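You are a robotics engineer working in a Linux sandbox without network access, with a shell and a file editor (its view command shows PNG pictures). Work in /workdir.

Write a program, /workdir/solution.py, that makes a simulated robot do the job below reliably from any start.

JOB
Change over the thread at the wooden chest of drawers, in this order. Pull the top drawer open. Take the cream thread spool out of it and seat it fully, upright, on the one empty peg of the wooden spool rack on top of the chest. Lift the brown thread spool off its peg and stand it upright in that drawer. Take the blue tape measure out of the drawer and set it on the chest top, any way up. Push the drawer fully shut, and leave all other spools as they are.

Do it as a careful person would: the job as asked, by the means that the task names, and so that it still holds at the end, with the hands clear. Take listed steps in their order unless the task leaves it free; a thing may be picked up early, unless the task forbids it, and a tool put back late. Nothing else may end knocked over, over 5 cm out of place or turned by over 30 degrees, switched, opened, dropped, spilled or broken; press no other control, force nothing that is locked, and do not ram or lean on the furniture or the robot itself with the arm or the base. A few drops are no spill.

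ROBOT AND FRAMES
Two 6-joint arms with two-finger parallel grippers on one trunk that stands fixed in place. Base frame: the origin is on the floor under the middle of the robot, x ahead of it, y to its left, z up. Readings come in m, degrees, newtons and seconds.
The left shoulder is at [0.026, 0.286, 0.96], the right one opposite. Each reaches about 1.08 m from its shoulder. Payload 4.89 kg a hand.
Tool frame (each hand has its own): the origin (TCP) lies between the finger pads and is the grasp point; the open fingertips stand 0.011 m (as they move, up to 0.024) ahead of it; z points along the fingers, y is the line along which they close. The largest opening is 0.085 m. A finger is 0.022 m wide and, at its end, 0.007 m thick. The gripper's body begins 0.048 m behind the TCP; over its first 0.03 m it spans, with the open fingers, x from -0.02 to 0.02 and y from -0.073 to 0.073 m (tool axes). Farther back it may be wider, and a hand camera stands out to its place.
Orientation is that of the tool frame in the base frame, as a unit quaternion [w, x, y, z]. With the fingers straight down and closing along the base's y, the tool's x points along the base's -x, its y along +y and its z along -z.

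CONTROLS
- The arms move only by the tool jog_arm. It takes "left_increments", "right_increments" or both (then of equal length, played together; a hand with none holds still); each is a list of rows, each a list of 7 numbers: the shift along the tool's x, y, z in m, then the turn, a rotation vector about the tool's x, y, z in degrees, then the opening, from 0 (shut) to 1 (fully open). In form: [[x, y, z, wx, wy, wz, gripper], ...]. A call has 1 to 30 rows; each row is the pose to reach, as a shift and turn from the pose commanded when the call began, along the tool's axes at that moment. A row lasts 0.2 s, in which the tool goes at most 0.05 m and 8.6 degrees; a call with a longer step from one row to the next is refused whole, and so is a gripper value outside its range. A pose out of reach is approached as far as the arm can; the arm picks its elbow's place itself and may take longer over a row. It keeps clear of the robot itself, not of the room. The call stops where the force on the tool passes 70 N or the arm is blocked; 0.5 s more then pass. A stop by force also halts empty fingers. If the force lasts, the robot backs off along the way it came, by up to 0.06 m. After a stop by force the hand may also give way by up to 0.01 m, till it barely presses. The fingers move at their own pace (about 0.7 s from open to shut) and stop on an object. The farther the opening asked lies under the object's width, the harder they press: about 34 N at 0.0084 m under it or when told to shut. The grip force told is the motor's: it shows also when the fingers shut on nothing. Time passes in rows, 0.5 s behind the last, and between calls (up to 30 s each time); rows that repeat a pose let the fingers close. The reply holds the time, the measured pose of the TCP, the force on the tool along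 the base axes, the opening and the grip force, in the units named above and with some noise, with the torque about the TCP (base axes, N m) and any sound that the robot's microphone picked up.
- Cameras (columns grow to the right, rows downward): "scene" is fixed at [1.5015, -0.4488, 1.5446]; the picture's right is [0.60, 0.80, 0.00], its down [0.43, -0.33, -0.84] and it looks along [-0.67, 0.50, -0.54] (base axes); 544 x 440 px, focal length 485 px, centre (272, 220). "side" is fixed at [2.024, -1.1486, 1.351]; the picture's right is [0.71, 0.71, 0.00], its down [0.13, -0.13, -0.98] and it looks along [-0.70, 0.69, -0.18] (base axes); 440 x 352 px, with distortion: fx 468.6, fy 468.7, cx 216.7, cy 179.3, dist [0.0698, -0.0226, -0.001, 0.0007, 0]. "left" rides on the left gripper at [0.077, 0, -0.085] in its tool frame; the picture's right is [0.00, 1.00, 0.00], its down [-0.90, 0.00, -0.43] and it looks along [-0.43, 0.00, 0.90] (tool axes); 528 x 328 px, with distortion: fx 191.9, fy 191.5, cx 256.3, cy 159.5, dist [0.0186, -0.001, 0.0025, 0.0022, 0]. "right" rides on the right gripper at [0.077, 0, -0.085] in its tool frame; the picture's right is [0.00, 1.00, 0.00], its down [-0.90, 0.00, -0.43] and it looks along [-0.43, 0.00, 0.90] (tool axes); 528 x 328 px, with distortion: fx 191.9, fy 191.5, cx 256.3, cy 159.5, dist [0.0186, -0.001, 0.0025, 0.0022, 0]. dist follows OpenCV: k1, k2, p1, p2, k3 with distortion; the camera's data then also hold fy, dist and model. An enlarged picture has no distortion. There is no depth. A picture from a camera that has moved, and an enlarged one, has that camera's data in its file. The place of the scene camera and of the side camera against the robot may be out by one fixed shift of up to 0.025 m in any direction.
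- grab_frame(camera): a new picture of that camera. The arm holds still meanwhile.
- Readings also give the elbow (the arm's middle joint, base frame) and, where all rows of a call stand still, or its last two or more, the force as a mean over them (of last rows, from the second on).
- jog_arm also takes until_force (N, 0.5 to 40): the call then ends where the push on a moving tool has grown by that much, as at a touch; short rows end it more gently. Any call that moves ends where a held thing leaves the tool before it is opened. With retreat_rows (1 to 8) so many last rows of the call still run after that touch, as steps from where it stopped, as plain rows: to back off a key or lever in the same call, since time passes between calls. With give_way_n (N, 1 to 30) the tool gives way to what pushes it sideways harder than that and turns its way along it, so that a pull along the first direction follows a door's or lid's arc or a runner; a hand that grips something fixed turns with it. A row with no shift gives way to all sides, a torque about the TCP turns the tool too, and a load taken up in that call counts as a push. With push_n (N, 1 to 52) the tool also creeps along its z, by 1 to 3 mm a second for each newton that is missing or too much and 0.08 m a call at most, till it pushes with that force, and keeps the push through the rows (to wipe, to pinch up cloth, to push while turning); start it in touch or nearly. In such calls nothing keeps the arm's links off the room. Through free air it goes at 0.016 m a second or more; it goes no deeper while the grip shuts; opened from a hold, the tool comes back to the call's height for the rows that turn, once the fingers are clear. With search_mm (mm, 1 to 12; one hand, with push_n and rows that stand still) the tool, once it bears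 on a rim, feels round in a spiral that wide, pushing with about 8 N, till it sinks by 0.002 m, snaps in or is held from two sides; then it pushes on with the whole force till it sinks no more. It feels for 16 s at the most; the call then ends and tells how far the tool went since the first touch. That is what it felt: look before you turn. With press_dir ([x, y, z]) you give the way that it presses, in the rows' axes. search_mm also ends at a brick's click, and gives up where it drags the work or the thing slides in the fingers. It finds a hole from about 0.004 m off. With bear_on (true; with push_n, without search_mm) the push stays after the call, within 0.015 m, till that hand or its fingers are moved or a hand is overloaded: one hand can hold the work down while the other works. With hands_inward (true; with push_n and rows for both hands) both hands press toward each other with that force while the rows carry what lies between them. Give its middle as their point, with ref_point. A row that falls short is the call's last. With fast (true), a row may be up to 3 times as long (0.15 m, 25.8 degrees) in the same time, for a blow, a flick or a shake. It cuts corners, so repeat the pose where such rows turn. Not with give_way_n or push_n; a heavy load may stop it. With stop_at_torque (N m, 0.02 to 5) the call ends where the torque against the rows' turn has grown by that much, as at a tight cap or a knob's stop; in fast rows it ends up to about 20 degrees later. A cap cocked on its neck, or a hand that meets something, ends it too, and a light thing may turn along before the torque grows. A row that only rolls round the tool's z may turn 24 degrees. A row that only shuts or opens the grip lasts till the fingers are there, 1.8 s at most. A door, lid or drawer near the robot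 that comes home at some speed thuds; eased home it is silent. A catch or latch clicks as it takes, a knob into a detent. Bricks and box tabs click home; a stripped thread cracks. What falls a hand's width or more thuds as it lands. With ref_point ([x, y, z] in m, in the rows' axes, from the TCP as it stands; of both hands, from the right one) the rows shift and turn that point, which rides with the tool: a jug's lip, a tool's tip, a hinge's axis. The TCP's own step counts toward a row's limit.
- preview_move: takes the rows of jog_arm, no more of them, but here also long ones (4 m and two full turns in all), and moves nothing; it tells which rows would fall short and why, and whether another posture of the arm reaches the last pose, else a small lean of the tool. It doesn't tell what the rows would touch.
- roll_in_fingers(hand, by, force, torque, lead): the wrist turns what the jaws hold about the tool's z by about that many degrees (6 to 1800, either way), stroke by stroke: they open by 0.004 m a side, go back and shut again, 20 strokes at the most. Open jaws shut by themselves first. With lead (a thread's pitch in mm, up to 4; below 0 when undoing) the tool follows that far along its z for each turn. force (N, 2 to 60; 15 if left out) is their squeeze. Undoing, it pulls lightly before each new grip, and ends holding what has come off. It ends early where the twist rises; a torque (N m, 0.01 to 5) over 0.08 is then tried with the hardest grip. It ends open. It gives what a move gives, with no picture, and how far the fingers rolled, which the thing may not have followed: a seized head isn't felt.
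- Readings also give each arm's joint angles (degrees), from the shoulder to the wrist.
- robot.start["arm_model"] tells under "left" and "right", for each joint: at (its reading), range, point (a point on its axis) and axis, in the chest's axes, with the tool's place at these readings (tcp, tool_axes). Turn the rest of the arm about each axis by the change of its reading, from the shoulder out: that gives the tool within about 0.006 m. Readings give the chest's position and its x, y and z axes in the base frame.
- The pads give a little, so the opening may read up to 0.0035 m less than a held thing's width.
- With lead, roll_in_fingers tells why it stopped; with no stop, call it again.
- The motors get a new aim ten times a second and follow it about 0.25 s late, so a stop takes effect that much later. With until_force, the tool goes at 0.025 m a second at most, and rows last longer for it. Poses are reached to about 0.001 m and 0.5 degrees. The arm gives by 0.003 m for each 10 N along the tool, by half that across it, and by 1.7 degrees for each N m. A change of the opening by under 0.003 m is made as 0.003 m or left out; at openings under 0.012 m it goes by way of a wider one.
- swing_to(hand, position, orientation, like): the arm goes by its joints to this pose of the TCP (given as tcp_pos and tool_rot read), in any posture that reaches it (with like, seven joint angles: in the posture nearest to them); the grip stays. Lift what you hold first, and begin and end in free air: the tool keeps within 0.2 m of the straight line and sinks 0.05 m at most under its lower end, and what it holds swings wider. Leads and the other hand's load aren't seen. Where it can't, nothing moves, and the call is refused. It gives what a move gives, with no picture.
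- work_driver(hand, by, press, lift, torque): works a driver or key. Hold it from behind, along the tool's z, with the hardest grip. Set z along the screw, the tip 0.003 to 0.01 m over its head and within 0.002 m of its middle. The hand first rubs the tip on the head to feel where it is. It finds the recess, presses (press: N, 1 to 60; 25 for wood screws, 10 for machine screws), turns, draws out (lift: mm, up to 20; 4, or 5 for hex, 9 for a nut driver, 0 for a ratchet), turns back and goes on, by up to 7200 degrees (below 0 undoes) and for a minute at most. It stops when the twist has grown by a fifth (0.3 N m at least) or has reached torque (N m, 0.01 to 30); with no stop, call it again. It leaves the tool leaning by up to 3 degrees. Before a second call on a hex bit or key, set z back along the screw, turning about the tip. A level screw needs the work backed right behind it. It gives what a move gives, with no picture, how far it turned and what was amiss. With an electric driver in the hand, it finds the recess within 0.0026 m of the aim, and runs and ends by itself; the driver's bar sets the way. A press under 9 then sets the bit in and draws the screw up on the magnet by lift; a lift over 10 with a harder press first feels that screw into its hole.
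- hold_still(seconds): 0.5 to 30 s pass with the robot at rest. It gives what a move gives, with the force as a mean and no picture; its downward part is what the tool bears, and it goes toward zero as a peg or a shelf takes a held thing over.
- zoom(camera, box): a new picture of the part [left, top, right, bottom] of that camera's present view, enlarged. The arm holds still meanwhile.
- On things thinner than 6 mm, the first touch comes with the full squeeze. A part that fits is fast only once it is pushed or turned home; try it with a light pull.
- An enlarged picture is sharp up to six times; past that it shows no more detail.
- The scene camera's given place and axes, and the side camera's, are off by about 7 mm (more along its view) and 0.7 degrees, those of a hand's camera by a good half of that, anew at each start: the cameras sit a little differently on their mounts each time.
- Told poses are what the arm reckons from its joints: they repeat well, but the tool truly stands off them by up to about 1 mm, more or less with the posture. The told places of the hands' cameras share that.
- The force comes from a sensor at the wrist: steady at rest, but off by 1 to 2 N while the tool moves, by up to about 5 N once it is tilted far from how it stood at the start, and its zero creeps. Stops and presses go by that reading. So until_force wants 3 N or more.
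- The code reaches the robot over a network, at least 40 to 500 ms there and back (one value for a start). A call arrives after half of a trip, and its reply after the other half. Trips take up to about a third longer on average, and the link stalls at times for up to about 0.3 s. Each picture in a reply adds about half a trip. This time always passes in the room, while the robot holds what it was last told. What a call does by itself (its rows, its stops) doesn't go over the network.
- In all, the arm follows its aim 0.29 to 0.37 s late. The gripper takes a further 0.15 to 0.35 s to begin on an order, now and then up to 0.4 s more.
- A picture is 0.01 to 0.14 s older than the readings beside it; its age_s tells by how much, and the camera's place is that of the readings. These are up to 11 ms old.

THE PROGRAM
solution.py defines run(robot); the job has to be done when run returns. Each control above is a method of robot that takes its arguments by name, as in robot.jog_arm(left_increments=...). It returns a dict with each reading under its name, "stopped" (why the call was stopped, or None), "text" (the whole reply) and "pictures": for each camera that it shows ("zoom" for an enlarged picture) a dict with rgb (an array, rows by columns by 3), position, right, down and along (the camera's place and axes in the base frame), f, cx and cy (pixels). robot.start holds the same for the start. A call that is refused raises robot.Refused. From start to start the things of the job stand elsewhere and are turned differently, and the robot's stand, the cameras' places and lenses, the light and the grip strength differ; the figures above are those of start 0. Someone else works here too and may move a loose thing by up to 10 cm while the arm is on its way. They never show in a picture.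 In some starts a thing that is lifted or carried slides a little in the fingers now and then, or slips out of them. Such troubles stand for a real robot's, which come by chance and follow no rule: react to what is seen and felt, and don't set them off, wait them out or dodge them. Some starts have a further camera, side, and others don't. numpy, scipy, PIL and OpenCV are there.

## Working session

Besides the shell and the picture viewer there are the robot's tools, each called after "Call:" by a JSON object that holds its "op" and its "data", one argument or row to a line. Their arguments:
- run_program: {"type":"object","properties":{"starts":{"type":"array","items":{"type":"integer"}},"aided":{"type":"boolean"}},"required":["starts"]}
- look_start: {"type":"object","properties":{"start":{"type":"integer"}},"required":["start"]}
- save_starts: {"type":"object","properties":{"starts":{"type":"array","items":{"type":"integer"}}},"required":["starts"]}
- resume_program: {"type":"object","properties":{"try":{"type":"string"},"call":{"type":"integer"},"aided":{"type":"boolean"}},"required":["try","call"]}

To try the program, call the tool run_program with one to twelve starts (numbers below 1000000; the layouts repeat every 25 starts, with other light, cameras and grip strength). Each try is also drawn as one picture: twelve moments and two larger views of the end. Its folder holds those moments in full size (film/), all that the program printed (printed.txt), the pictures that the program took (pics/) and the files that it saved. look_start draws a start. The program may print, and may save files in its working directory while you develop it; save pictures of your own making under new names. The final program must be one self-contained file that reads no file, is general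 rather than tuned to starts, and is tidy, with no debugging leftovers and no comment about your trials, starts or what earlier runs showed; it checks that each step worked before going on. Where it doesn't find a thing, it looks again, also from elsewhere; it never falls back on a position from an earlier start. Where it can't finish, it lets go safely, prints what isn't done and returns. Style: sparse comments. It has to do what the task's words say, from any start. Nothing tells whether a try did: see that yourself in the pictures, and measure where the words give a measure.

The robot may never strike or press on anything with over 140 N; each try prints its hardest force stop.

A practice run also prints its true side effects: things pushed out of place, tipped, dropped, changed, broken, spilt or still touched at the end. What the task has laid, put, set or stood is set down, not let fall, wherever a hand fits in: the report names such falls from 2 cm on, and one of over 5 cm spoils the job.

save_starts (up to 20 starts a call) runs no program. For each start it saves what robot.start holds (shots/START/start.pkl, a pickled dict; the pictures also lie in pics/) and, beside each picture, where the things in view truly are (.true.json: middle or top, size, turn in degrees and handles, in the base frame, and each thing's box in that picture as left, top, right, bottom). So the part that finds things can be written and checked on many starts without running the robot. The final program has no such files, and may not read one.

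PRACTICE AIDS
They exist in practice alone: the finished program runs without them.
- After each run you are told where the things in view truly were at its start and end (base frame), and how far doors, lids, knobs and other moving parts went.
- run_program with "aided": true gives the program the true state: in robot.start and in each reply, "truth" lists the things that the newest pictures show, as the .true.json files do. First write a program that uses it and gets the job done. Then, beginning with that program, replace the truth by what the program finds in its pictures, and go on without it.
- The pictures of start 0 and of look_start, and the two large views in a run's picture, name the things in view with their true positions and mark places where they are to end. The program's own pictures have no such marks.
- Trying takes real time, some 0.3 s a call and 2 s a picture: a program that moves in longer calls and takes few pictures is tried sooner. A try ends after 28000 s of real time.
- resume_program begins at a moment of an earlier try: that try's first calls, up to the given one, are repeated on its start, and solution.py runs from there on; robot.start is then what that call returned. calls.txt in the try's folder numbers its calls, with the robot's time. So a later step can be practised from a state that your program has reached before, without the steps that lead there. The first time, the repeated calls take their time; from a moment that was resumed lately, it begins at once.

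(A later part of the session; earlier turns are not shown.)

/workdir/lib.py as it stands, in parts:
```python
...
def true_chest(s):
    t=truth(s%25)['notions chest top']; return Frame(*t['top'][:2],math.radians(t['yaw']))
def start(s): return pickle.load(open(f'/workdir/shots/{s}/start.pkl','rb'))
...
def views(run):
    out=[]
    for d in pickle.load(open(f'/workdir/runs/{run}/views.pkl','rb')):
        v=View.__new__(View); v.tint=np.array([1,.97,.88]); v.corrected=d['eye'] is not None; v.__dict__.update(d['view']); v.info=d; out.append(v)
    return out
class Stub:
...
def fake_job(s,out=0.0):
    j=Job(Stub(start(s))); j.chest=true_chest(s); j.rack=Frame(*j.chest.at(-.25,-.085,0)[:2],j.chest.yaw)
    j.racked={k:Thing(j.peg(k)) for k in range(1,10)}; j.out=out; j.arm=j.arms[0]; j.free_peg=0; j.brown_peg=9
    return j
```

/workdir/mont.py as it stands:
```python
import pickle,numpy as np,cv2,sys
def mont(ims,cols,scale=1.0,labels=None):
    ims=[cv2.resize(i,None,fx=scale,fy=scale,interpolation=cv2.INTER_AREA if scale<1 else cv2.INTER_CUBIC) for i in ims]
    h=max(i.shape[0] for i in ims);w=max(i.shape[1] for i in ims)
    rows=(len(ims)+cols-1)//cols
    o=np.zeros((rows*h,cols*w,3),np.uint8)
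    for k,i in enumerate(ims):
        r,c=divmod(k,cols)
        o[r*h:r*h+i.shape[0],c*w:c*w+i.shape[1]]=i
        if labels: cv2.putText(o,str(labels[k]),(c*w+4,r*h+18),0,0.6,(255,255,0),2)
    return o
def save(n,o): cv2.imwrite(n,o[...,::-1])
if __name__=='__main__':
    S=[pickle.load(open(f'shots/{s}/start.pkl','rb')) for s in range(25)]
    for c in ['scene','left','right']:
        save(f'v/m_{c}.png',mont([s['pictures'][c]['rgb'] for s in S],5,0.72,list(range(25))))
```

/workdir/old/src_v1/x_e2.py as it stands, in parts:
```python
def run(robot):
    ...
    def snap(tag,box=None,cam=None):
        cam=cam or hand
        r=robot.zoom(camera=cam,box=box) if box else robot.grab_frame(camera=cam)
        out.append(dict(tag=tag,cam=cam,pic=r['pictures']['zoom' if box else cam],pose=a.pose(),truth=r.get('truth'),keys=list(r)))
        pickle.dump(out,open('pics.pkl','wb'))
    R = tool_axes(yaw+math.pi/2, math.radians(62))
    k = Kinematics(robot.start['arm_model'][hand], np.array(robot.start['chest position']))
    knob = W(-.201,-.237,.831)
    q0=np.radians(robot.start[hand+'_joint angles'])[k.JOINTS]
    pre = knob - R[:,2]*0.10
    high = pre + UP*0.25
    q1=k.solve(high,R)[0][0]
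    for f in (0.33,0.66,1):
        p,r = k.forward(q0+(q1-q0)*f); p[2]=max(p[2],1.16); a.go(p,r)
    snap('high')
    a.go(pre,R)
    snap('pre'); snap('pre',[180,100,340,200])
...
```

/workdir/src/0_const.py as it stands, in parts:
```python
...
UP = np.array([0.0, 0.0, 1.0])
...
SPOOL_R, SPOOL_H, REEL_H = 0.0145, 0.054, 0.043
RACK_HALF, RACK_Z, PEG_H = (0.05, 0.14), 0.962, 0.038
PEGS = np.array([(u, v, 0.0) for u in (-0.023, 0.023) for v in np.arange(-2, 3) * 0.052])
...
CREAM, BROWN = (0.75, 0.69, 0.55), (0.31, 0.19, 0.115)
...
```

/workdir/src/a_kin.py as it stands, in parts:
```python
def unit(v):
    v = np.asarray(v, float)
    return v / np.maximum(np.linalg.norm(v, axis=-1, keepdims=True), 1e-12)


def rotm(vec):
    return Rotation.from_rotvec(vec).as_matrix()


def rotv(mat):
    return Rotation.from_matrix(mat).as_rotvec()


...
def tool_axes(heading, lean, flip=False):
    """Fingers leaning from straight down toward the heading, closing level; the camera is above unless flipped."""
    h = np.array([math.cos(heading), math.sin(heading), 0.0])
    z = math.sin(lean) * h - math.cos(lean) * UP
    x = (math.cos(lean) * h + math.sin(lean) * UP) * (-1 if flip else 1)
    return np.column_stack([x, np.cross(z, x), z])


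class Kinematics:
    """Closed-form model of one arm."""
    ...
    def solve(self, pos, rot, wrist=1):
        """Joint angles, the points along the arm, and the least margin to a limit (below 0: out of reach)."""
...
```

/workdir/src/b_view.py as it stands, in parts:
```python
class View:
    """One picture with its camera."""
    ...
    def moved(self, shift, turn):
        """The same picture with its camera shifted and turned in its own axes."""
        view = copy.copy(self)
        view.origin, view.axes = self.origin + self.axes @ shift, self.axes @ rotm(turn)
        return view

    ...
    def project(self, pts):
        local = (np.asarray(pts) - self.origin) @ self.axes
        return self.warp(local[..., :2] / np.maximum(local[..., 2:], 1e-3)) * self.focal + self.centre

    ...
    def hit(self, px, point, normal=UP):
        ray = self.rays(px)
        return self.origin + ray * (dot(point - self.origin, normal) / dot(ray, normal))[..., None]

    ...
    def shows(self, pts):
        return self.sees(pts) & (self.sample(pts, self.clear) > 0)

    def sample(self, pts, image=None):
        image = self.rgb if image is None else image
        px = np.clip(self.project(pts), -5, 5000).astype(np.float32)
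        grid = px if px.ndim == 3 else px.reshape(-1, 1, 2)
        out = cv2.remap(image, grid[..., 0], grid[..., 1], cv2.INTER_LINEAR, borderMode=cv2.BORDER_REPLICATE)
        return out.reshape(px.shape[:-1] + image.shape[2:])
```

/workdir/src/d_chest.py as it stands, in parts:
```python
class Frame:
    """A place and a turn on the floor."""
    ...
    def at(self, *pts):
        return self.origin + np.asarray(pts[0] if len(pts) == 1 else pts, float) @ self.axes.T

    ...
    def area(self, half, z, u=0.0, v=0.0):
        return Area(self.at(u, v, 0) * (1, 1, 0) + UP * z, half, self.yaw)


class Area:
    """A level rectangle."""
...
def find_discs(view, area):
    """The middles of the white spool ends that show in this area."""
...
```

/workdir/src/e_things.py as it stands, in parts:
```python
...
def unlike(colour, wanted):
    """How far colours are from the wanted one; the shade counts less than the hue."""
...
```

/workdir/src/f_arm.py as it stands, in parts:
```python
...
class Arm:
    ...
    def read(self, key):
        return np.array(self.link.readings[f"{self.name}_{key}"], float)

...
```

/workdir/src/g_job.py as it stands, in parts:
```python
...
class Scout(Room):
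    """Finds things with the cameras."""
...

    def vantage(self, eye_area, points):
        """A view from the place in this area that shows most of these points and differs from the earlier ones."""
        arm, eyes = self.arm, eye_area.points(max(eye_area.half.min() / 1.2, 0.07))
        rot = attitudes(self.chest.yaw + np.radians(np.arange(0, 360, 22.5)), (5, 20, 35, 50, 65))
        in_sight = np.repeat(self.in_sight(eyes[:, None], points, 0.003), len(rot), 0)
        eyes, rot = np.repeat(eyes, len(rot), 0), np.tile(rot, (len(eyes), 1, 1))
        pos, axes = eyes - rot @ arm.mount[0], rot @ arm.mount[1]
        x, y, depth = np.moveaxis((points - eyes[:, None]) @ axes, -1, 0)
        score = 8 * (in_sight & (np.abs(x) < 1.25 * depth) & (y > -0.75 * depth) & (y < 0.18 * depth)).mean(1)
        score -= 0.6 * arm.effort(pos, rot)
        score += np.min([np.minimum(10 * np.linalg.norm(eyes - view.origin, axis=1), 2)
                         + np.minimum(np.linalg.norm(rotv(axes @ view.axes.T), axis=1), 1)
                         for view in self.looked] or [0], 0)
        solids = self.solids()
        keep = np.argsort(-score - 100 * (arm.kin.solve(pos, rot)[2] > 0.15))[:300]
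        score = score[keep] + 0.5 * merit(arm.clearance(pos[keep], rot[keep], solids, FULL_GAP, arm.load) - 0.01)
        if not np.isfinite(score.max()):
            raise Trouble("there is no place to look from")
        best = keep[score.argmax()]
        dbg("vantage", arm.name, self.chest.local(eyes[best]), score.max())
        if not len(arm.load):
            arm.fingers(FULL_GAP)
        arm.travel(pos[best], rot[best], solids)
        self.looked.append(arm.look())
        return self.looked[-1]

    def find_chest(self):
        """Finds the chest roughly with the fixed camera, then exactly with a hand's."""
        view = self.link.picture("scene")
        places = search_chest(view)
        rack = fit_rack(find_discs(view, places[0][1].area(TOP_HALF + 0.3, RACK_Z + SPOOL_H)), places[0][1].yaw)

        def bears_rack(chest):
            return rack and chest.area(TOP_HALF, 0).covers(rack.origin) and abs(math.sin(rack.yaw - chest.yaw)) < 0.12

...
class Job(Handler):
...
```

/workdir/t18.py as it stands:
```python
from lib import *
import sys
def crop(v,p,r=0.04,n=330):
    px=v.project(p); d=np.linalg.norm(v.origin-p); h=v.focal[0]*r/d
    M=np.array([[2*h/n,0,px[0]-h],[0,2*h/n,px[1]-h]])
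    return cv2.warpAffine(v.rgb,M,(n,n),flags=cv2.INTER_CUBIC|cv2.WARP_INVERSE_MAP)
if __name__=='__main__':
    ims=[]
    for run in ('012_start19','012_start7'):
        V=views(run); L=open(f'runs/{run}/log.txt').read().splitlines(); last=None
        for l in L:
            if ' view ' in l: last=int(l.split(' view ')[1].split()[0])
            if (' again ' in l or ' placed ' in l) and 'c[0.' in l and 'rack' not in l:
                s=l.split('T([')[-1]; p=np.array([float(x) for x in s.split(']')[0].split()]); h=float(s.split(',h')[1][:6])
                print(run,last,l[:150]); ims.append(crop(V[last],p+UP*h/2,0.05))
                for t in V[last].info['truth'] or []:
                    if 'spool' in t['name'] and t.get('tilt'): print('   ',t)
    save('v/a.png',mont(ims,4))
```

```bash
cd /workdir && cat > t32.py <<'E'
from lib import *
OB=pickle.load(open('v/obs.pkl','rb'))
def mk(d): v=View.__new__(View); v.__dict__.update(d); return v
def apply(v,x):
    w=v.moved(x[:3],x[3:6])
    if len(x)>6: w.focal=v.focal*(1+x[6])
    return w
for run,O in OB.items():
  for arm in ('left','right'):
    o=[(k,mk(d),px,p,kind,pos,rot,eye) for k,a,d,px,p,kind,pos,rot,eye in O if a==arm]
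    if len(o)<5: continue
    def res(x,sel=o): return [(apply(v,x).hit(px,p[0])-p)[:,:2] for k,v,px,p,*_ in sel]
    eye=o[-1][-1]
    line=f"{run[4:]:8}{arm:6}"
    r0=np.concatenate(res(eye)); line+=f" used rms {1e3*np.sqrt((r0**2).sum(1).mean()):.1f} max {1e3*np.linalg.norm(r0,axis=1).max():.1f} z{eye[2]*1e3:5.1f}|"
    for n in (6,7):
        f=least_squares(lambda x:np.concatenate(res(x)).ravel(),np.zeros(n),loss='soft_l1',f_scale=.001,x_scale=.01)
        r=np.concatenate(res(f.x)); line+=f" rms {1e3*np.sqrt((r**2).sum(1).mean()):.1f} max {1e3*np.linalg.norm(r,axis=1).max():.1f} {(f.x*1e3).round(1)}|"
    print(line)
E
python3 t32.py
```

```text
start0  right  used rms 0.8 max 1.8 z  6.6| rms 0.5 max 1.0 [ 0.6  2.3  6.7 -1.9  0.4  6.3]| rms 0.4 max 0.9 [ 0.7  2.4  8.  -1.8  0.1  6.5 -4. ]|
start1  left   used rms 2.9 max 6.1 z  1.7| rms 1.2 max 2.3 [-1.2  0.5  0.4 -0.   4.8  2.2]| rms 1.1 max 2.8 [-0.9  0.9 -1.1  1.4  3.9  2.1  5.5]|
start13 right  used rms 2.0 max 7.5 z  1.2| rms 1.1 max 3.5 [ 0.9 -4.1  2.4 -5.1 -2.1  2.1]| rms 0.8 max 2.0 [ 0.5 -3.5 -1.4 -3.8 -0.6  1.4 12.2]|
start2  left   used rms 1.8 max 2.8 z -2.1| rms 1.0 max 3.6 [ 3.9  2.1 -2.4  4.5 -3.5 -3.3]| rms 0.8 max 2.4 [ 3.8  1.1 -0.5  1.7 -3.5 -2.9 -7. ]|
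start3  left   used rms 2.3 max 3.9 z  3.8| rms 1.2 max 3.3 [ 1.3 -2.6  4.5  1.1 -1.1  3. ]| rms 1.0 max 1.9 [  1.1  -3.7   8.2  -2.1  -0.7   3.2 -12.3]|
start4  left   used rms 1.4 max 4.3 z -3.1| rms 0.9 max 1.6 [-3.1 -4.3 -3.1 -3.8  8.7  1.4]| rms 0.7 max 1.4 [-3.2 -5.  -0.9 -6.2  8.6  1.5 -7.9]|
start5  right  used rms 2.6 max 3.4 z  6.6| rms 1.0 max 3.2 [-6.  -3.   7.7 -7.3 -2.8 -5.2]| rms 1.0 max 3.0 [-5.9 -3.1  6.4 -7.6 -2.7 -5.5  3.9]|
start7  left   used rms 2.7 max 4.6 z  7.9| rms 0.8 max 2.0 [-3.2 -0.1  8.3 -3.3  1.9  4.1]| rms 0.6 max 1.3 [-3.5 -0.5 10.9 -4.9  2.5  4.1 -8.6]|
start13 right  used rms 2.3 max 6.4 z  0.8| rms 1.2 max 3.8 [ 1.1 -4.2  2.1 -5.4 -2.7  2.2]| rms 0.9 max 2.1 [ 0.6 -3.5 -1.9 -3.8 -0.9  1.3 12.8]|
start15 left   used rms 1.5 max 4.1 z  0.2| rms 0.4 max 0.8 [ 0.3 -4.1  0.4  0.1 -7.   3. ]| rms 0.3 max 0.8 [ 0.  -4.1  1.5 -0.2 -6.4  2.9 -3.1]|
start16 left   used rms 3.5 max 9.3 z  2.7| rms 1.2 max 4.1 [ 0.7 -2.3  3.8  2.5  3.6  5.3]| rms 1.2 max 3.6 [ 0.7 -2.4  4.8  2.2  3.6  5.3 -3. ]|
start17 left   used rms 1.2 max 2.9 z -1.3| rms 1.1 max 3.1 [-0.5 -1.  -1.9 -1.4 -2.9 -4.6]| rms 1.0 max 3.0 [-0.7 -1.2 -0.7 -2.1 -2.4 -4.5 -4. ]|
start18 left   used rms 0.6 max 0.8 z  7.0| rms 0.5 max 1.0 [ 0.1  1.7  7.   1.6 -7.5 -5. ]| rms 0.4 max 1.0 [-0.   1.6  5.7  1.3 -7.2 -4.8  5.2]|
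start18 right  used rms 1.0 max 1.7 z  5.0| rms 0.5 max 1.1 [-1.6  1.1  4.6 -2.  -2.7  1.7]| rms 0.5 max 0.8 [-1.4  0.9  5.6 -2.5 -3.3  1.7 -3.1]|
start20 left   used rms 2.8 max 7.0 z  3.9| rms 2.2 max 5.2 [  5.4  -0.    5.9  12.3 -13.2  -1.5]| rms 2.2 max 4.6 [  5.8   0.4   3.7  13.7 -14.1  -1.6   7. ]|
start22 left   used rms 1.5 max 3.8 z  0.9| rms 0.6 max 1.1 [-0.8 -0.8  1.2  8.8  3.5  7.3]| rms 0.6 max 1.3 [-0.9 -0.5 -0.1 10.   4.   7.3  4.8]|
start23 right  used rms 2.7 max 4.5 z -2.7| rms 1.1 max 2.3 [ 3.5  2.6 -4.1  5.6  5.  -1.7]| rms 1.0 max 2.3 [ 3.9  2.6 -2.5  5.4  4.1 -1.9 -4.8]|
start4  left   used rms 1.3 max 3.6 z -3.1| rms 0.8 max 2.0 [-2.9 -4.2 -3.  -3.8  8.2  1.6]| rms 0.7 max 1.3 [-3.  -4.9 -1.  -6.   8.2  1.8 -7. ]|
start8  right  used rms 1.2 max 2.0 z -2.3| rms 0.4 max 1.6 [ 0.  -1.  -2.5  4.8  4.1  2.1]| rms 0.4 max 1.6 [ 0.1 -1.1 -2.1  4.6  3.8  2.1 -1.4]|
```

```bash
cd /workdir && cat > t33.py <<'E'
from lib import *
OB=pickle.load(open('v/obs.pkl','rb'))
def mk(d): v=View.__new__(View); v.__dict__.update(d); return v
for run in ('015_start20','015_start16','014_start1','015_start13'):
    O=OB[run]; s=int(run.split('start')[1]); j=Job(Stub(start(s))); arm=O[-1][1]; A=[a for a in j.arms if a.name==arm][0]
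    o=[(k,mk(d),px,p,kind,pos,rot,eye) for k,a,d,px,p,kind,pos,rot,eye in O if a==arm]
    def res(x): return [(v.moved(x[:3],x[3:6]).hit(px,p[0])-p)[:,:2] for k,v,px,p,*_ in o]
    f=least_squares(lambda x:np.concatenate(res(x)).ravel(),np.zeros(6),loss='soft_l1',f_scale=.001,x_scale=.01)
    print(run)
    for (k,v,px,p,kind,pos,rot,eye),r in list(zip(o,res(f.x)))[:22]:
        d=v.origin-pos-rot@A.mount[0]; t=rotv(v.axes@(rot@A.mount[1]).T)
        ray=unit(p.mean(0)-v.origin)
        print(k,kind,len(p),'f%.0f'%v.focal[0],'creep',(d*1e3).round(1),'%.2f'%math.degrees(np.linalg.norm(t)),'head %4.0f'%math.degrees(math.atan2(rot[0,1],-rot[1,1])),'elev %.0f'%math.degrees(math.asin(-ray[2])),'res',(r.mean(0)*1e3).round(1),'sd %.1f'%(1e3*r.std(0).max()))
E
python3 t33.py
```

```text
015_start20
0 0 9 f192 creep [-0.5 -1.2  0. ] 0.14 head  -45 elev 47 res [0.6 0.5] sd 0.5
1 0 9 f192 creep [-0.  -1.2  0.2] 0.17 head  -23 elev 39 res [-1.7  0.1] sd 0.3
2 0 9 f192 creep [-0.6 -0.5 -0.2] 0.06 head  -46 elev 43 res [-1.2  0.5] sd 0.4
3 0 9 f192 creep [-0.7 -0.6  0.3] 0.10 head  -46 elev 36 res [0.  1.4] sd 0.4
5 1 5 f192 creep [-0.8 -0.6 -0.1] 0.11 head  -45 elev 87 res [-0.4  0.5] sd 0.4
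6 1 4 f316 creep [-0.8 -0.5 -0.1] 0.10 head  -45 elev 81 res [-0.3  0.2] sd 0.2
7 1 4 f316 creep [-0.8 -0.4 -0.1] 0.10 head  -45 elev 82 res [-0.2  0.3] sd 0.4
8 0 4 f192 creep [-0.6 -0.3  0.3] 0.23 head  -90 elev 26 res [ 0.2 -2.5] sd 0.5
8 1 5 f192 creep [-0.6 -0.3  0.3] 0.23 head  -90 elev 48 res [-1.  -3.3] sd 0.8
9 1 5 f260 creep [-0.6 -0.4  0.4] 0.23 head  -90 elev 49 res [-1.1 -3.7] sd 0.7
10 1 4 f361 creep [-0.6 -0.5  0.4] 0.23 head  -90 elev 44 res [-1.2 -4.1] sd 0.6
12 1 2 f276 creep [-1.2 -0.3  0.4] 0.10 head  -45 elev 77 res [-1.8 -1.1] sd 0.3
13 0 9 f192 creep [0.5 0.2 0.6] 0.12 head -170 elev 36 res [-1.7 -1.4] sd 0.8
015_start16
0 0 9 f192 creep [ 0.8 -1.6  0.3] 0.08 head  -45 elev 49 res [-0.1 -0. ] sd 0.3
1 0 9 f192 creep [ 0.5 -1.2  0.3] 0.30 head  -45 elev 36 res [ 0.3 -0.6] sd 0.2
2 0 9 f192 creep [ 0.3 -1.5  0.6] 0.24 head  -45 elev 43 res [ 0.7 -0.8] sd 0.1
3 0 9 f192 creep [ 0.5 -1.5  0.4] 0.20 head  -45 elev 36 res [ 0.5 -0.8] sd 0.2
5 1 5 f192 creep [ 0.4 -1.2 -0.3] 0.15 head  -45 elev 87 res [ 0.1 -0. ] sd 0.2
6 1 4 f318 creep [ 0.3 -1.1 -0.3] 0.16 head  -45 elev 81 res [ 0.1 -0.2] sd 0.2
7 1 4 f312 creep [ 0.3 -1.1 -0.3] 0.16 head  -45 elev 82 res [ 0.3 -0.5] sd 0.2
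8 0 4 f192 creep [-0.  -1.2  0.2] 0.19 head  -90 elev 26 res [-0.2  0.3] sd 0.2
8 1 5 f192 creep [-0.  -1.2  0.2] 0.19 head  -90 elev 48 res [0.5 0.1] sd 0.2
9 1 5 f261 creep [-0.  -1.3  0.1] 0.18 head  -90 elev 48 res [ 0.4 -0.5] sd 0.3
10 1 4 f363 creep [-0.2 -1.5  0.2] 0.17 head  -90 elev 44 res [ 0.4 -0.3] sd 0.3
11 0 7 f192 creep [-0.1 -1.   0.6] 0.24 head  -68 elev 65 res [ 0.4 -0.1] sd 0.1
14 0 9 f192 creep [ 0.7 -1.6  0.2] 0.10 head  -45 elev 50 res [ 0.6 -0.4] sd 0.1
14 1 5 f192 creep [ 0.7 -1.6  0.2] 0.10 head  -45 elev 69 res [-0.4 -0.3] sd 0.3
18 0 9 f192 creep [ 0.5 -1.7  0.1] 0.25 head  -45 elev 43 res [ 0.2 -0.5] sd 0.1
18 1 3 f192 creep [ 0.5 -1.7  0.1] 0.25 head  -45 elev 63 res [-0.1 -0.4] sd 0.1
19 0 9 f192 creep [ 0.8 -1.2  0.1] 0.20 head  -45 elev 36 res [0.4 0.1] sd 0.3
19 1 1 f192 creep [ 0.8 -1.2  0.1] 0.20 head  -45 elev 44 res [ 0.1 -0.8] sd 0.0
20 0 2 f192 creep [0.6 0.2 0.2] 0.10 head  135 elev 33 res [ 3.2 -2. ] sd 0.3
20 1 5 f192 creep [0.6 0.2 0.2] 0.10 head  135 elev 68 res [ 1.7 -1.4] sd 0.1
21 1 4 f331 creep [0.7 0.1 0.2] 0.10 head  135 elev 75 res [ 1.6 -1.3] sd 0.2
22 1 5 f333 creep [0.6 0.2 0.2] 0.09 head  135 elev 68 res [ 1.6 -1.3] sd 0.2
014_start1
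0 0 9 f192 creep [1.3 0.6 0.6] 0.22 head  -45 elev 45 res [0.2 0.2] sd 0.3
1 0 9 f192 creep [0.8 1.  0.3] 0.28 head  -23 elev 40 res [-0.5  0.4] sd 0.5
2 0 9 f192 creep [1.3 0.9 0.5] 0.23 head  -45 elev 43 res [0.1 0.8] sd 0.2
3 0 9 f192 creep [1.3 0.7 0.3] 0.27 head  -45 elev 36 res [0.1 1.7] sd 0.4
5 1 5 f192 creep [ 1.   1.2 -0.1] 0.23 head  -45 elev 75 res [-0.3  0.5] sd 0.3
6 1 4 f314 creep [ 1.2  1.4 -0.3] 0.25 head  -45 elev 73 res [-0.1  0.3] sd 0.3
7 1 4 f313 creep [ 1.2  1.4 -0.3] 0.26 head  -45 elev 73 res [-0.4  0.3] sd 0.3
8 0 4 f192 creep [ 0.8 -0.3  0.8] 0.13 head  -90 elev 26 res [ 0.3 -1.9] sd 0.2
8 1 5 f192 creep [ 0.8 -0.3  0.8] 0.13 head  -90 elev 48 res [-1.3 -0.5] sd 0.6
9 1 5 f262 creep [ 0.8 -0.3  0.7] 0.13 head  -90 elev 48 res [-1.4 -0.5] sd 0.5
10 1 4 f367 creep [ 0.8 -0.3  0.7] 0.14 head  -90 elev 44 res [-1.5 -1. ] sd 0.4
11 1 2 f453 creep [0.7 0.1 0.2] 0.07 head -140 elev 59 res [-0.9  0.3] sd 0.1
12 1 2 f263 creep [0.8 0.1 0.4] 0.04 head -140 elev 59 res [-1.   0.3] sd 0.1
13 0 8 f192 creep [ 0.  -0.1  0. ] 0.21 head -170 elev 38 res [-0.5  0.2] sd 0.2
015_start13
5 0 9 f192 creep [ 0.7 -0.3 -0.1] 0.12 head   90 elev 43 res [-0.  -0.9] sd 0.2
5 1 3 f192 creep [ 0.7 -0.3 -0.1] 0.12 head   90 elev 64 res [-0.6 -0.5] sd 0.2
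6 0 9 f192 creep [ 1.  -0.4  0.5] 0.11 head   68 elev 34 res [0.9 0.1] sd 0.2
6 1 2 f192 creep [ 1.  -0.4  0.5] 0.11 head   68 elev 39 res [ 0.7 -0.2] sd 0.1
7 0 9 f192 creep [ 0.3 -0.   0.1] 0.15 head   90 elev 36 res [-0.4 -1. ] sd 0.3
7 1 1 f192 creep [ 0.3 -0.   0.1] 0.15 head   90 elev 44 res [-0.3 -0.8] sd 0.0
8 0 4 f192 creep [ 0.5 -0.5  0.1] 0.19 head   45 elev 26 res [0.9 0. ] sd 0.0
8 1 5 f192 creep [ 0.5 -0.5  0.1] 0.19 head   45 elev 48 res [0.5 0. ] sd 0.2
9 1 5 f261 creep [ 0.5 -0.4  0.1] 0.19 head   45 elev 48 res [0.9 0.1] sd 0.3
10 1 4 f365 creep [ 0.5 -0.4  0.1] 0.19 head   45 elev 44 res [0.9 0.2] sd 0.2
11 1 5 f192 creep [ 0.4 -0.7 -0.1] 0.30 head   68 elev 67 res [ 0.  -0.3] sd 0.2
12 1 5 f252 creep [ 0.3 -0.7  0.1] 0.32 head   68 elev 67 res [ 0.2 -0.1] sd 0.3
13 1 5 f304 creep [ 0.3 -0.6  0.1] 0.33 head   68 elev 67 res [0.2 0.2] sd 0.3
15 1 2 f316 creep [ 0.6 -0.2  0.2] 0.22 head   90 elev 82 res [-0.1 -0.1] sd 0.3
16 0 4 f192 creep [ 0.  -0.5 -0.2] 0.06 head -145 elev 30 res [ 0.3 -3.1] sd 0.5
16 1 5 f192 creep [ 0.  -0.5 -0.2] 0.06 head -145 elev 40 res [ 0.8 -1.9] sd 0.4
```

```bash
cd /workdir && cat > t34.py <<'E'
from lib import *
OB=pickle.load(open('v/obs.pkl','rb'))
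def mk(d): v=View.__new__(View); v.__dict__.update(d); return v
for run in ('015_start20','015_start16','014_start1','015_start13'):
    O=OB[run]; s=int(run.split('start')[1]); j=Job(Stub(start(s))); arm=O[-1][1]; A=[a for a in j.arms if a.name==arm][0]
    print(run,A.mount[0]*1e3, np.degrees(rotv(A.mount[1])))
    seen=set()
    for k,a,d,px,p,kind,pos,rot,eye in O[:26]:
        if a!=arm or k in seen or d['focal'][0]>200: continue
        seen.add(k); print('  ',k,(rot.T@(d['origin']-pos)*1e3).round(1),np.degrees(rotv(rot.T@d['axes'])).round(2))
E
python3 t34.py; python3 -c "
import pickle
s=pickle.load(open('/workdir/shots/16/start.pkl','rb')); p=s['pictures']['left']; print({k:v for k,v in p.items() if k!='rgb'}); print(s['left_tcp_pos'],s['left_tool_rot'])"
```

```text
015_start20 [ 77.3112  -0.4834 -85.1386] [-19.9921 -20.0228  88.4626]
   0 [ 77.6   0.7 -84.8] [-20.15 -20.01  88.45]
   1 [ 77.8   0.6 -85. ] [-20.17 -20.02  88.5 ]
   2 [ 77.1   0.3 -85.1] [-20.   -19.96  88.45]
   3 [ 77.5   0.4 -85.4] [-19.97 -19.95  88.39]
   5 [ 77.1   0.5 -85.1] [-20.04 -20.13  88.49]
   8 [ 77.8   0.1 -85.1] [-20.06 -19.79  88.38]
   13 [ 76.7  -0.4 -85.7] [-19.93 -19.91  88.47]
015_start16 [ 76.7  -0.5 -85.6] [-20.1027 -20.0148  88.4029]
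   0 [ 78.    0.1 -84.6] [-20.02 -20.04  88.44]
   1 [ 77.7   0.  -84.9] [-19.78 -19.99  88.34]
   2 [ 78.    0.4 -85. ] [-19.83 -20.05  88.4 ]
   3 [ 77.9   0.2 -84.8] [-19.89 -20.03  88.47]
   5 [ 77.7   0.1 -84.9] [-19.96 -20.08  88.47]
   8 [ 77.6  -0.5 -84.8] [-19.9  -20.04  88.38]
   11 [ 77.7  -0.1 -85.3] [-19.85 -20.12  88.44]
   14 [ 78.1   0.2 -84.8] [-20.01 -19.99  88.45]
   18 [ 77.8   0.3 -84.5] [-19.84 -20.08  88.48]
   19 [ 77.6  -0.2 -84.6] [-19.88 -20.05  88.42]
   20 [ 76.4   0.1 -85.9] [-20.03 -19.96  88.47]
   23 [ 76.5  -0.  -85.5] [-20.06 -19.9   88.39]
   26 [ 76.5  -0.4 -85.7] [-20.16 -19.91  88.41]
014_start1 [ 76.8   0.8 -85.7] [-19.8764 -19.8666  88.3709]
   0 [ 77.6  -0.6 -85.7] [-20.09 -19.96  88.27]
   1 [ 77.3  -0.4 -85.6] [-20.13 -20.04  88.4 ]
   2 [ 77.4  -0.7 -85.8] [-20.03 -20.    88.23]
   3 [ 77.3  -0.6 -85.5] [-20.08 -20.02  88.21]
   5 [ 76.7  -0.8 -85.6] [-20.12 -19.92  88.42]
   8 [ 77.6   0.  -86. ] [-20.   -19.94  88.36]
   13 [ 76.8   0.7 -85.7] [-19.82 -20.08  88.31]
015_start13 [ 76.6  -0.3 -84.6] [-20.0374 -20.0836  88.3134]
   5 [ 76.3   0.4 -84.7] [-19.96 -20.12  88.22]
   6 [ 77.    0.8 -84.8] [-19.96 -20.03  88.25]
   7 [ 76.7  -0.  -84.7] [-20.13 -19.95  88.28]
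   8 [ 76.7   0.4 -84.6] [-19.97 -19.88  88.35]
   11 [ 76.1   0.3 -84.8] [-20.02 -19.76  88.39]
   16 [ 76.9  -0.7 -84.5] [-19.99 -20.1   88.27]
{'position': array([0.3316, 0.3838, 1.3618]), 'right': array([4.0e-04, 1.0e+00, 1.1e-03]), 'down': array([ 9.020e-01, -8.000e-04,  4.317e-01]), 'along': array([ 4.317e-01,  8.000e-04, -9.020e-01]), 'f': 191.9, 'cx': 256.3, 'cy': 159.5, 'fy': 191.5, 'dist': array([ 0.0186, -0.001 ,  0.0025,  0.0022,  0.    ]), 'model': 'radial', 'age_s': 0.023}
[0.4083, 0.3843, 1.2762] [0.0, 0.0, 1.0, 0.0]
```

```bash
cd /workdir && cat > t35.py <<'E'
from lib import *
OB=pickle.load(open('v/obs.pkl','rb'))
def mk(d): v=View.__new__(View); v.__dict__.update(d); return v
M0=np.array([.077,0,-.085]); R0=rotm(np.radians([-20.0,-20.0,88.38]))
def alt(v,pos,rot,a,b):
    w=copy.copy(v); w.origin=v.origin+a*(pos+rot@M0-v.origin); w.axes=v.axes@rotm(b*rotv(v.axes.T@rot@R0)); return w
tot=[]
for run,O in OB.items():
  for arm in ('left','right'):
    row=[]
    for a_,b_ in ((0,0),(1,1),(1,0),(0,1),(-1,-1),(-1,0),(0,-1)):
        o=[(alt(mk(d),pos,rot,a_,b_),px,p) for k,a,d,px,p,kind,pos,rot,eye in O if a==arm]
        if len(o)<8: break
        def res(x): return [(v.moved(x[:3],x[3:6]).hit(px,p[0])-p)[:,:2] for v,px,p in o]
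        f=least_squares(lambda x:np.concatenate(res(x)).ravel(),np.zeros(6),loss='soft_l1',f_scale=.001,x_scale=.01)
        r=np.concatenate(res(f.x)); row.append(1e3*np.sqrt((r**2).sum(1).mean()))
    if row: print(run,arm,np.round(row,2)); tot.append(row)
print(np.mean(tot,0))
E
python3 t35.py
```

```text
014_start0 right [0.47 0.49 0.5  0.72 0.94 0.95 0.71]
014_start1 left [1.17 0.77 0.98 1.09 1.82 1.62 1.51]
014_start13 right [1.1  0.93 0.87 0.9  2.19 1.45 1.83]
014_start2 left [0.96 0.55 0.55 0.99 1.51 1.47 1.04]
014_start3 left [1.24 1.04 0.77 1.63 1.66 1.88 1.14]
014_start4 left [0.85 0.71 0.57 1.16 1.73 1.6  1.23]
014_start5 right [1.01 0.72 0.71 1.08 1.63 1.43 1.32]
014_start7 left [0.81 0.54 0.6  0.82 1.49 1.23 1.18]
015_start13 right [1.19 0.73 0.83 1.19 2.19 1.7  1.85]
015_start15 left [0.36 0.51 0.69 0.53 0.53 0.64 0.61]
015_start16 left [1.23 0.76 0.65 1.28 2.27 2.01 1.61]
015_start17 left [1.06 0.97 1.38 0.79 1.64 1.04 1.78]
015_start18 right [0.49 0.61 0.45 0.63 0.84 0.81 0.51]
015_start20 left [2.19 1.66 2.15 1.76 2.99 2.41 2.86]
015_start22 left [0.63 0.86 0.91 1.08 0.83 0.94 1.02]
015_start23 right [1.06 0.64 0.59 1.13 1.67 1.66 1.11]
015_start4 left [0.81 0.6  0.55 0.78 1.46 1.34 0.95]
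015_start8 right [0.42 0.88 0.42 0.9  1.3  0.75 1.16]
[0.9473 0.777  0.7883 1.0253 1.5936 1.385  1.3007]
```

```bash
cd /workdir && cat > t36.py <<'E'
from lib import *
import lib,sys,inspect,textwrap
src=open('src/g_job.py').read()
def variant(term):
    a=src.index('    def vantage('); b=src.index('    def find_chest(')
    code=textwrap.dedent(src[a:b]); old='np.minimum(np.linalg.norm(rotv(axes @ view.axes.T), axis=1), 1)'
    assert old in code
    g=dict(lib.__dict__); exec(code.replace(old,term.replace('ANG','np.linalg.norm(rotv(axes @ view.axes.T), axis=1)')),g); return g['vantage']
def teleport(self,pos,rot,solids):
    R=self.link.readings; R[self.name+'_tcp_pos']=pos; R[self.name+'_tool_rot']=np.roll(Rotation.from_matrix(rot).as_quat(),1)
    q=np.zeros(7); q[Kinematics.JOINTS]=self.kin.solve(pos,rot)[0][0]; R[self.name+'_joint angles']=np.degrees(q)
def look(self,points=None):
    v=copy.copy(self.lens); v.origin,v.axes=self.pos+self.rot@self.mount[0],self.rot@self.mount[1]; return v
Arm.travel=teleport; Arm.look=look; Arm.fingers=lambda s,g:None
rng=np.random.default_rng(0)
def quality(j,views):
    z=RACK_Z+SPOOL_H; P=j.rack.at(PEGS[1:]+UP*z); errs=[]
    tests=[]
    for h in np.arange(8)*math.pi/4:
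        for lean in (-.2,.3):
            rot=tool_axes(h,lean); pos=np.array([0,0,.125]); v=copy.copy(views[0]); v.origin,v.axes=pos+rot@j.arm.mount[0],rot@j.arm.mount[1]; tests.append(v)
    for _ in range(25):
        e=np.r_[rng.normal(0,[.002,.002,.004]),rng.normal(0,.004,3)]
        seen=[]
        for v in views:
            t=v.moved(e[:3]+rng.normal(0,.0004,3),e[3:]+rng.normal(0,.0012,3)); seen.append((v,t.project(P)+rng.normal(0,.1,(9,2))))
        def misfit(x):
            pl=Frame(*x[6:9]).at(PEGS[1:]+UP*z); sl=x[9:].reshape(-1,3)
            m=np.concatenate([(v.moved(x[:3],x[3:6]).hit(px,UP*z-s)+s-pl)[:,:2].ravel() for (v,px),s in zip(seen,sl)])
            return np.r_[2.5*np.arcsinh(m/.0005),x[:3]/.004,x[3:6]/.005,x[9:]/.0006]
        x=least_squares(misfit,np.r_[np.zeros(6),j.rack.origin[:2],j.rack.yaw,np.zeros(3*len(seen))],x_scale=.01).x
        errs.append([np.mean([np.sum(v.moved(x[:3],x[3:6]).hit(v.moved(e[:3],e[3:]).project(np.zeros(3)),np.zeros(3))**2) for v in tests]),np.sum((x[6:8]-j.rack.origin[:2])**2)])
    return 1e3*np.sqrt(np.mean(errs,0))
for term in sys.argv[1:]:
    Scout.vantage=variant(term); print(term)
    for s,a in ((16,0),(0,1),(0,0),(8,1),(18,1),(18,0)):
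        j=fake_job(s); j.arm=j.arms[a]; V=[]
        for n in range(4): V.append(j.vantage(j.rack.area(0.25,RACK_Z+.3),j.rack.at(PEGS*1.7+UP*1.016)))
        print(' ',s,a,[ (round(math.degrees(math.atan2(*v.axes[1::-1,0]))),round(math.degrees(math.asin(-unit(j.rack.origin+UP*1.016-v.origin)[2])))) for v in V],quality(j,V[:3]).round(2),quality(j,V).round(2))
E
time python3 t36.py "np.minimum(ANG,1)" "1.5*ANG" "2.5*ANG"
```

```text
np.minimum(ANG,1)
  16 0 [(-135, 37), (-135, 45), (-135, 37), (-135, 35)] [3.51 3.79] [2.47 2.66]
  0 1 [(0, 37), (-45, 45), (-22, 40), (-22, 35)] [1.48 1.83] [1.77 2.12]
  0 0 [(90, 90), (-90, 50), (-90, 37), (-67, 50)] [0.56 0.49] [0.48 0.36]
  8 1 [(0, 37), (-45, 45), (-23, 40), (-23, 35)] [1.96 2.24] [1.95 2.22]
  18 1 [(0, 45), (-23, 40), (0, 37), (0, 37)] [2.03 2.15] [2.15 2.08]
  18 0 [(90, 90), (90, 90), (90, 90), (90, 90)] [2.69 2.65] [2.48 2.47]
1.5*ANG
  16 0 [(-135, 37), (-135, 45), (-135, 37), (22, 40)] [2.78 3.02] [0.53 0.64]
  0 1 [(0, 37), (-45, 45), (0, 45), (-22, 40)] [1.23 1.38] [1.27 1.33]
  0 0 [(90, 90), (-90, 50), (-67, 90), (-90, 37)] [0.58 0.46] [0.54 0.43]
  8 1 [(0, 37), (-45, 45), (0, 45), (-90, 37)] [1.5  1.62] [0.68 0.65]
  18 1 [(0, 45), (-23, 35), (0, 37), (-113, 50)] [2.37 2.5 ] [0.48 0.52]
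  18 0 [(90, 90), (-90, 50), (-68, 90), (-135, 50)] [0.49 0.43] [0.45 0.41]
2.5*ANG
  16 0 [(-135, 37), (-23, 45), (180, 45), (-135, 37)] [0.59 0.75] [0.58 0.59]
  0 1 [(0, 37), (-112, 45), (-45, 45), (0, 45)] [0.79 0.82] [0.59 0.76]
  0 0 [(90, 90), (-90, 50), (-67, 90), (-157, 40)] [0.48 0.45] [0.46 0.4 ]
  8 1 [(0, 37), (-113, 45), (-90, 37), (-45, 45)] [0.63 0.81] [0.62 0.84]
  18 1 [(0, 45), (-68, 37), (-113, 45), (-23, 40)] [0.77 0.74] [0.64 0.75]
  18 0 [(90, 90), (-90, 50), (-68, 90), (-135, 45)] [0.51 0.46] [0.36 0.44]
real	6m41.425s
user	6m40.692s
sys	0m0.532s
```

```bash
cd /workdir && cat > t37.py <<'E'
from lib import *
from t18 import crop
V=views('015_start16'); ims=[]
p=np.array([0.6186,0.4475,.823])
for k in (6,7,9,10):
    v=V[k]; im=v.rgb.copy(); im[v.clear==0]//=2; px=v.project(p); cv2.circle(im,px.round().astype(int).tolist(),18,(255,0,0),1); ims.append(im)
    print(k,px,v.shows(p),find_discs(v,Area(p-UP*.005,.03)))
V=views('015_start17')
for k in (7,8):
    v=V[k]; d=find_discs(v,Area(np.array([.962,.24,1.016]),.18)); im=v.rgb.copy()
    for q in d: cv2.circle(im,v.project(q).round().astype(int).tolist(),2,(255,0,0),-1)
    ims.append(im)
save('v/a.png',mont(ims,2))
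E
python3 t37.py
```

```text
6 [259.9673 286.2971] False []
7 [ -8.2784 284.0512] False []
9 [328.8871 187.1595] False []
10 [210.4417 346.6798] False []
```

View /workdir/v/a.png

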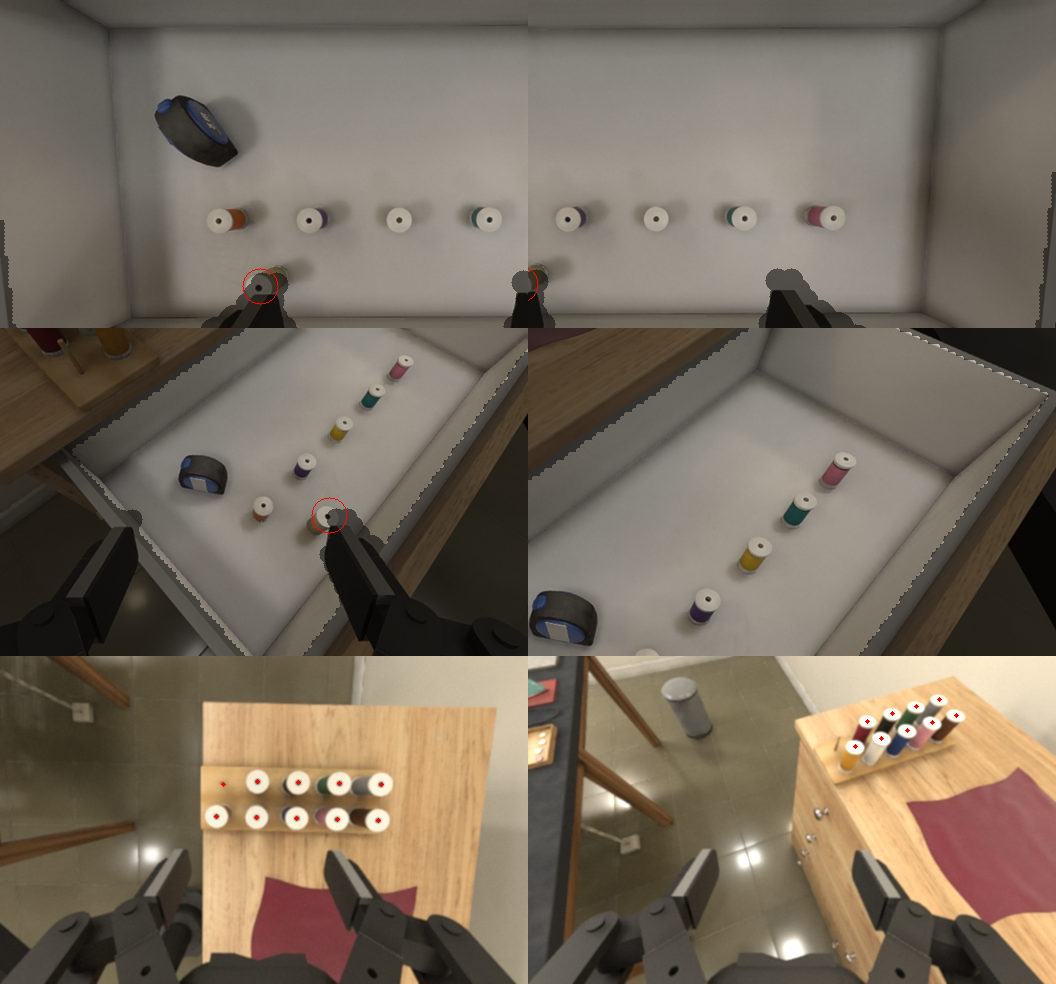

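```bash
cd /workdir && cat > t38.py <<'E'
from lib import *
import re,os
C={}
for f in sorted(glob.glob('runs/01[2-9]_*/log.txt')):
    for l in open(f):
        m=re.match(r'    (\d): T.*c\[([^\]]*)\]',l)
        if m: C.setdefault(int(m[1]),[]).append(np.array(m[2].split(),float))
for ref in (BROWN,(0.30,0.2,0.135)):
  print(ref)
  for k in sorted(C): c=np.array(C[k]); u=unlike(c,ref); print(k,len(c),np.median(c,0),u.min().round(2),np.median(u).round(2),u.max().round(2))
OB=pickle.load(open('v/obs.pkl','rb'))
for run,O in OB.items():
    V=views(run); r={0:[],1:[]}
    for k,a,d,px,p,kind,*_ in O:
        v=V[k]; q=v.hit(px,p[0]); turn=np.arange(8)*math.pi/4
        c=v.sample(q[:,None]+.009*np.c_[np.cos(turn),np.sin(turn),0*turn]).mean(1); r[kind]+=list(c.min(1)/c.max(1))
    v=V[0]; s=int(run.split('start')[1]); pts=true_chest(s).at(-.273,-.189,.962)+np.array([[.012,0,0],[0,.012,0],[-.012,0,0]])
    w=[ (lambda c:(c.min(1)/c.max(1)).max())(v.sample(pts).astype(float)) for v in V[:4]]
    print(run,[np.round([min(x),np.median(x)],2) for x in r.values()],np.round(w,2))
v=views('015_start17')[7]; q=np.array([0.9066,0.3217,1.016]); c=v.sample(q+.009*np.c_[np.cos(turn),np.sin(turn),0*turn]).mean(0); print(c,c.min()/c.max())
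E
python3 t38.py
```

```text
(0.31, 0.19, 0.115)
0 59 [0.73 0.68 0.54] 0.35 0.64 0.86
1 125 [0.36 0.14 0.16] 0.2 0.36 0.44
2 116 [0.13 0.12 0.11] 0.35 0.47 0.56
3 125 [0.21 0.28 0.2 ] 0.45 0.59 0.67
4 125 [0.39 0.38 0.38] 0.53 0.61 0.67
5 125 [0.63 0.45 0.18] 0.22 0.4 0.5
6 125 [0.67 0.64 0.61] 0.49 0.72 0.79
7 116 [0.14  0.175 0.29 ] 0.66 0.94 1.04
8 125 [0.56 0.39 0.42] 0.42 0.53 0.58
9 102 [0.28 0.2  0.14] 0.02 0.14 0.37
(0.3, 0.2, 0.135)
0 59 [0.73 0.68 0.54] 0.29 0.57 0.79
1 125 [0.36 0.14 0.16] 0.12 0.35 0.43
2 116 [0.13 0.12 0.11] 0.27 0.4 0.48
3 125 [0.21 0.28 0.2 ] 0.36 0.5 0.58
4 125 [0.39 0.38 0.38] 0.43 0.51 0.58
5 125 [0.63 0.45 0.18] 0.27 0.44 0.56
6 125 [0.67 0.64 0.61] 0.39 0.64 0.71
7 116 [0.14  0.175 0.29 ] 0.56 0.84 0.94
8 125 [0.56 0.39 0.42] 0.34 0.45 0.5
9 102 [0.28 0.2  0.14] 0.02 0.07 0.27
014_start0 [array([0.83, 0.89]), array([0.89, 0.9 ])] [0.56 0.56 0.53 0.55]
014_start1 [array([0.82, 0.86]), array([0.83, 0.84])] [0.55 0.66 0.54 0.54]
014_start13 [array([0.83, 0.85]), array([0.84, 0.86])] [0.65 0.63 0.64 0.6 ]
014_start2 [array([0.83, 0.93]), array([0.84, 0.85])] [0.57 0.63 0.54 0.53]
014_start3 [array([0.85, 0.94]), array([0.84, 0.85])] [0.58 0.83 0.55 0.55]
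014_start4 [array([0.83, 0.85]), array([0.83, 0.86])] [0.54 0.56 0.53 0.53]
014_start5 [array([0.8 , 0.88]), array([0.81, 0.83])] [0.56 0.56 0.57 0.54]
014_start7 [array([0.92, 0.94]), array([0.93, 0.95])] [0.62 0.61 0.75 0.6 ]
015_start13 [array([0.83, 0.86]), array([0.84, 0.86])] [0.65 0.63 0.64 0.6 ]
015_start15 [array([0.84, 0.87]), array([0.85, 0.88])] [0.56 0.59 0.55 0.54]
015_start16 [array([0.84, 0.87]), array([0.84, 0.87])] [0.57 0.57 0.56 0.55]
015_start17 [array([0.82, 0.92]), array([0.83, 0.85])] [0.61 0.57 0.56 0.55]
015_start18 [array([0.85, 0.87]), array([0.85, 0.87])] [0.53 0.56 0.56 0.56]
015_start20 [array([0.83, 0.85]), array([0.84, 0.86])] [0.57 0.73 0.54 0.53]
015_start22 [array([0.84, 0.86]), array([0.85, 0.87])] [0.55 0.55 0.56 0.54]
015_start23 [array([0.87, 0.92]), array([0.87, 0.9 ])] [0.6  0.54 0.55 0.55]
015_start4 [array([0.84, 0.85]), array([0.83, 0.86])] [0.55 0.58 0.53 0.53]
015_start8 [array([0.79, 0.85]), array([0.81, 0.83])] [0.57 0.56 0.54 0.54]
[211.75  170.375 114.125] 0.538961038961039
```

```bash
cd /workdir && cat > t39.py <<'E'
from lib import *
import re,os
ref=(0.30,0.2,0.135)
for f in sorted(glob.glob('runs/01[2-9]_*/log.txt')):
    L=open(f).read().splitlines(); n=0
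    for i,l in enumerate(L):
        if re.search(r'\] rack F',l):
            c={}
            for l2 in L[i+1:i+11]:
                m=re.match(r'    (\d): T.*c\[([^\]]*)\]',l2)
                if not m: break
                c[int(m[1])]=np.array(m[2].split(),float)
            if 9 in c:
                u={k:float(unlike(x,ref)) for k,x in c.items()}; b=u.pop(9); k=min(u,key=u.get)
                if u[k]-b<.15 or b>.18: print(f,n,round(b,2),c[9],k,round(u[k],2),c[k])
            n+=1
E
python3 t39.py
```

```text
runs/014_start4/log.txt 3 0.17 [0.35 0.27 0.2 ] 1 0.22 [0.3  0.14 0.13]
runs/015_start17/log.txt 0 0.19 [0.38 0.28 0.22] 2 0.31 [0.23 0.2  0.18]
runs/015_start17/log.txt 2 0.19 [0.39 0.29 0.22] 2 0.28 [0.22 0.19 0.16]
runs/015_start17/log.txt 4 0.25 [0.37 0.29 0.24] 2 0.31 [0.22 0.19 0.17]
runs/015_start8/log.txt 2 0.27 [0.37 0.31 0.25] 1 0.27 [0.43 0.2  0.2 ]
```

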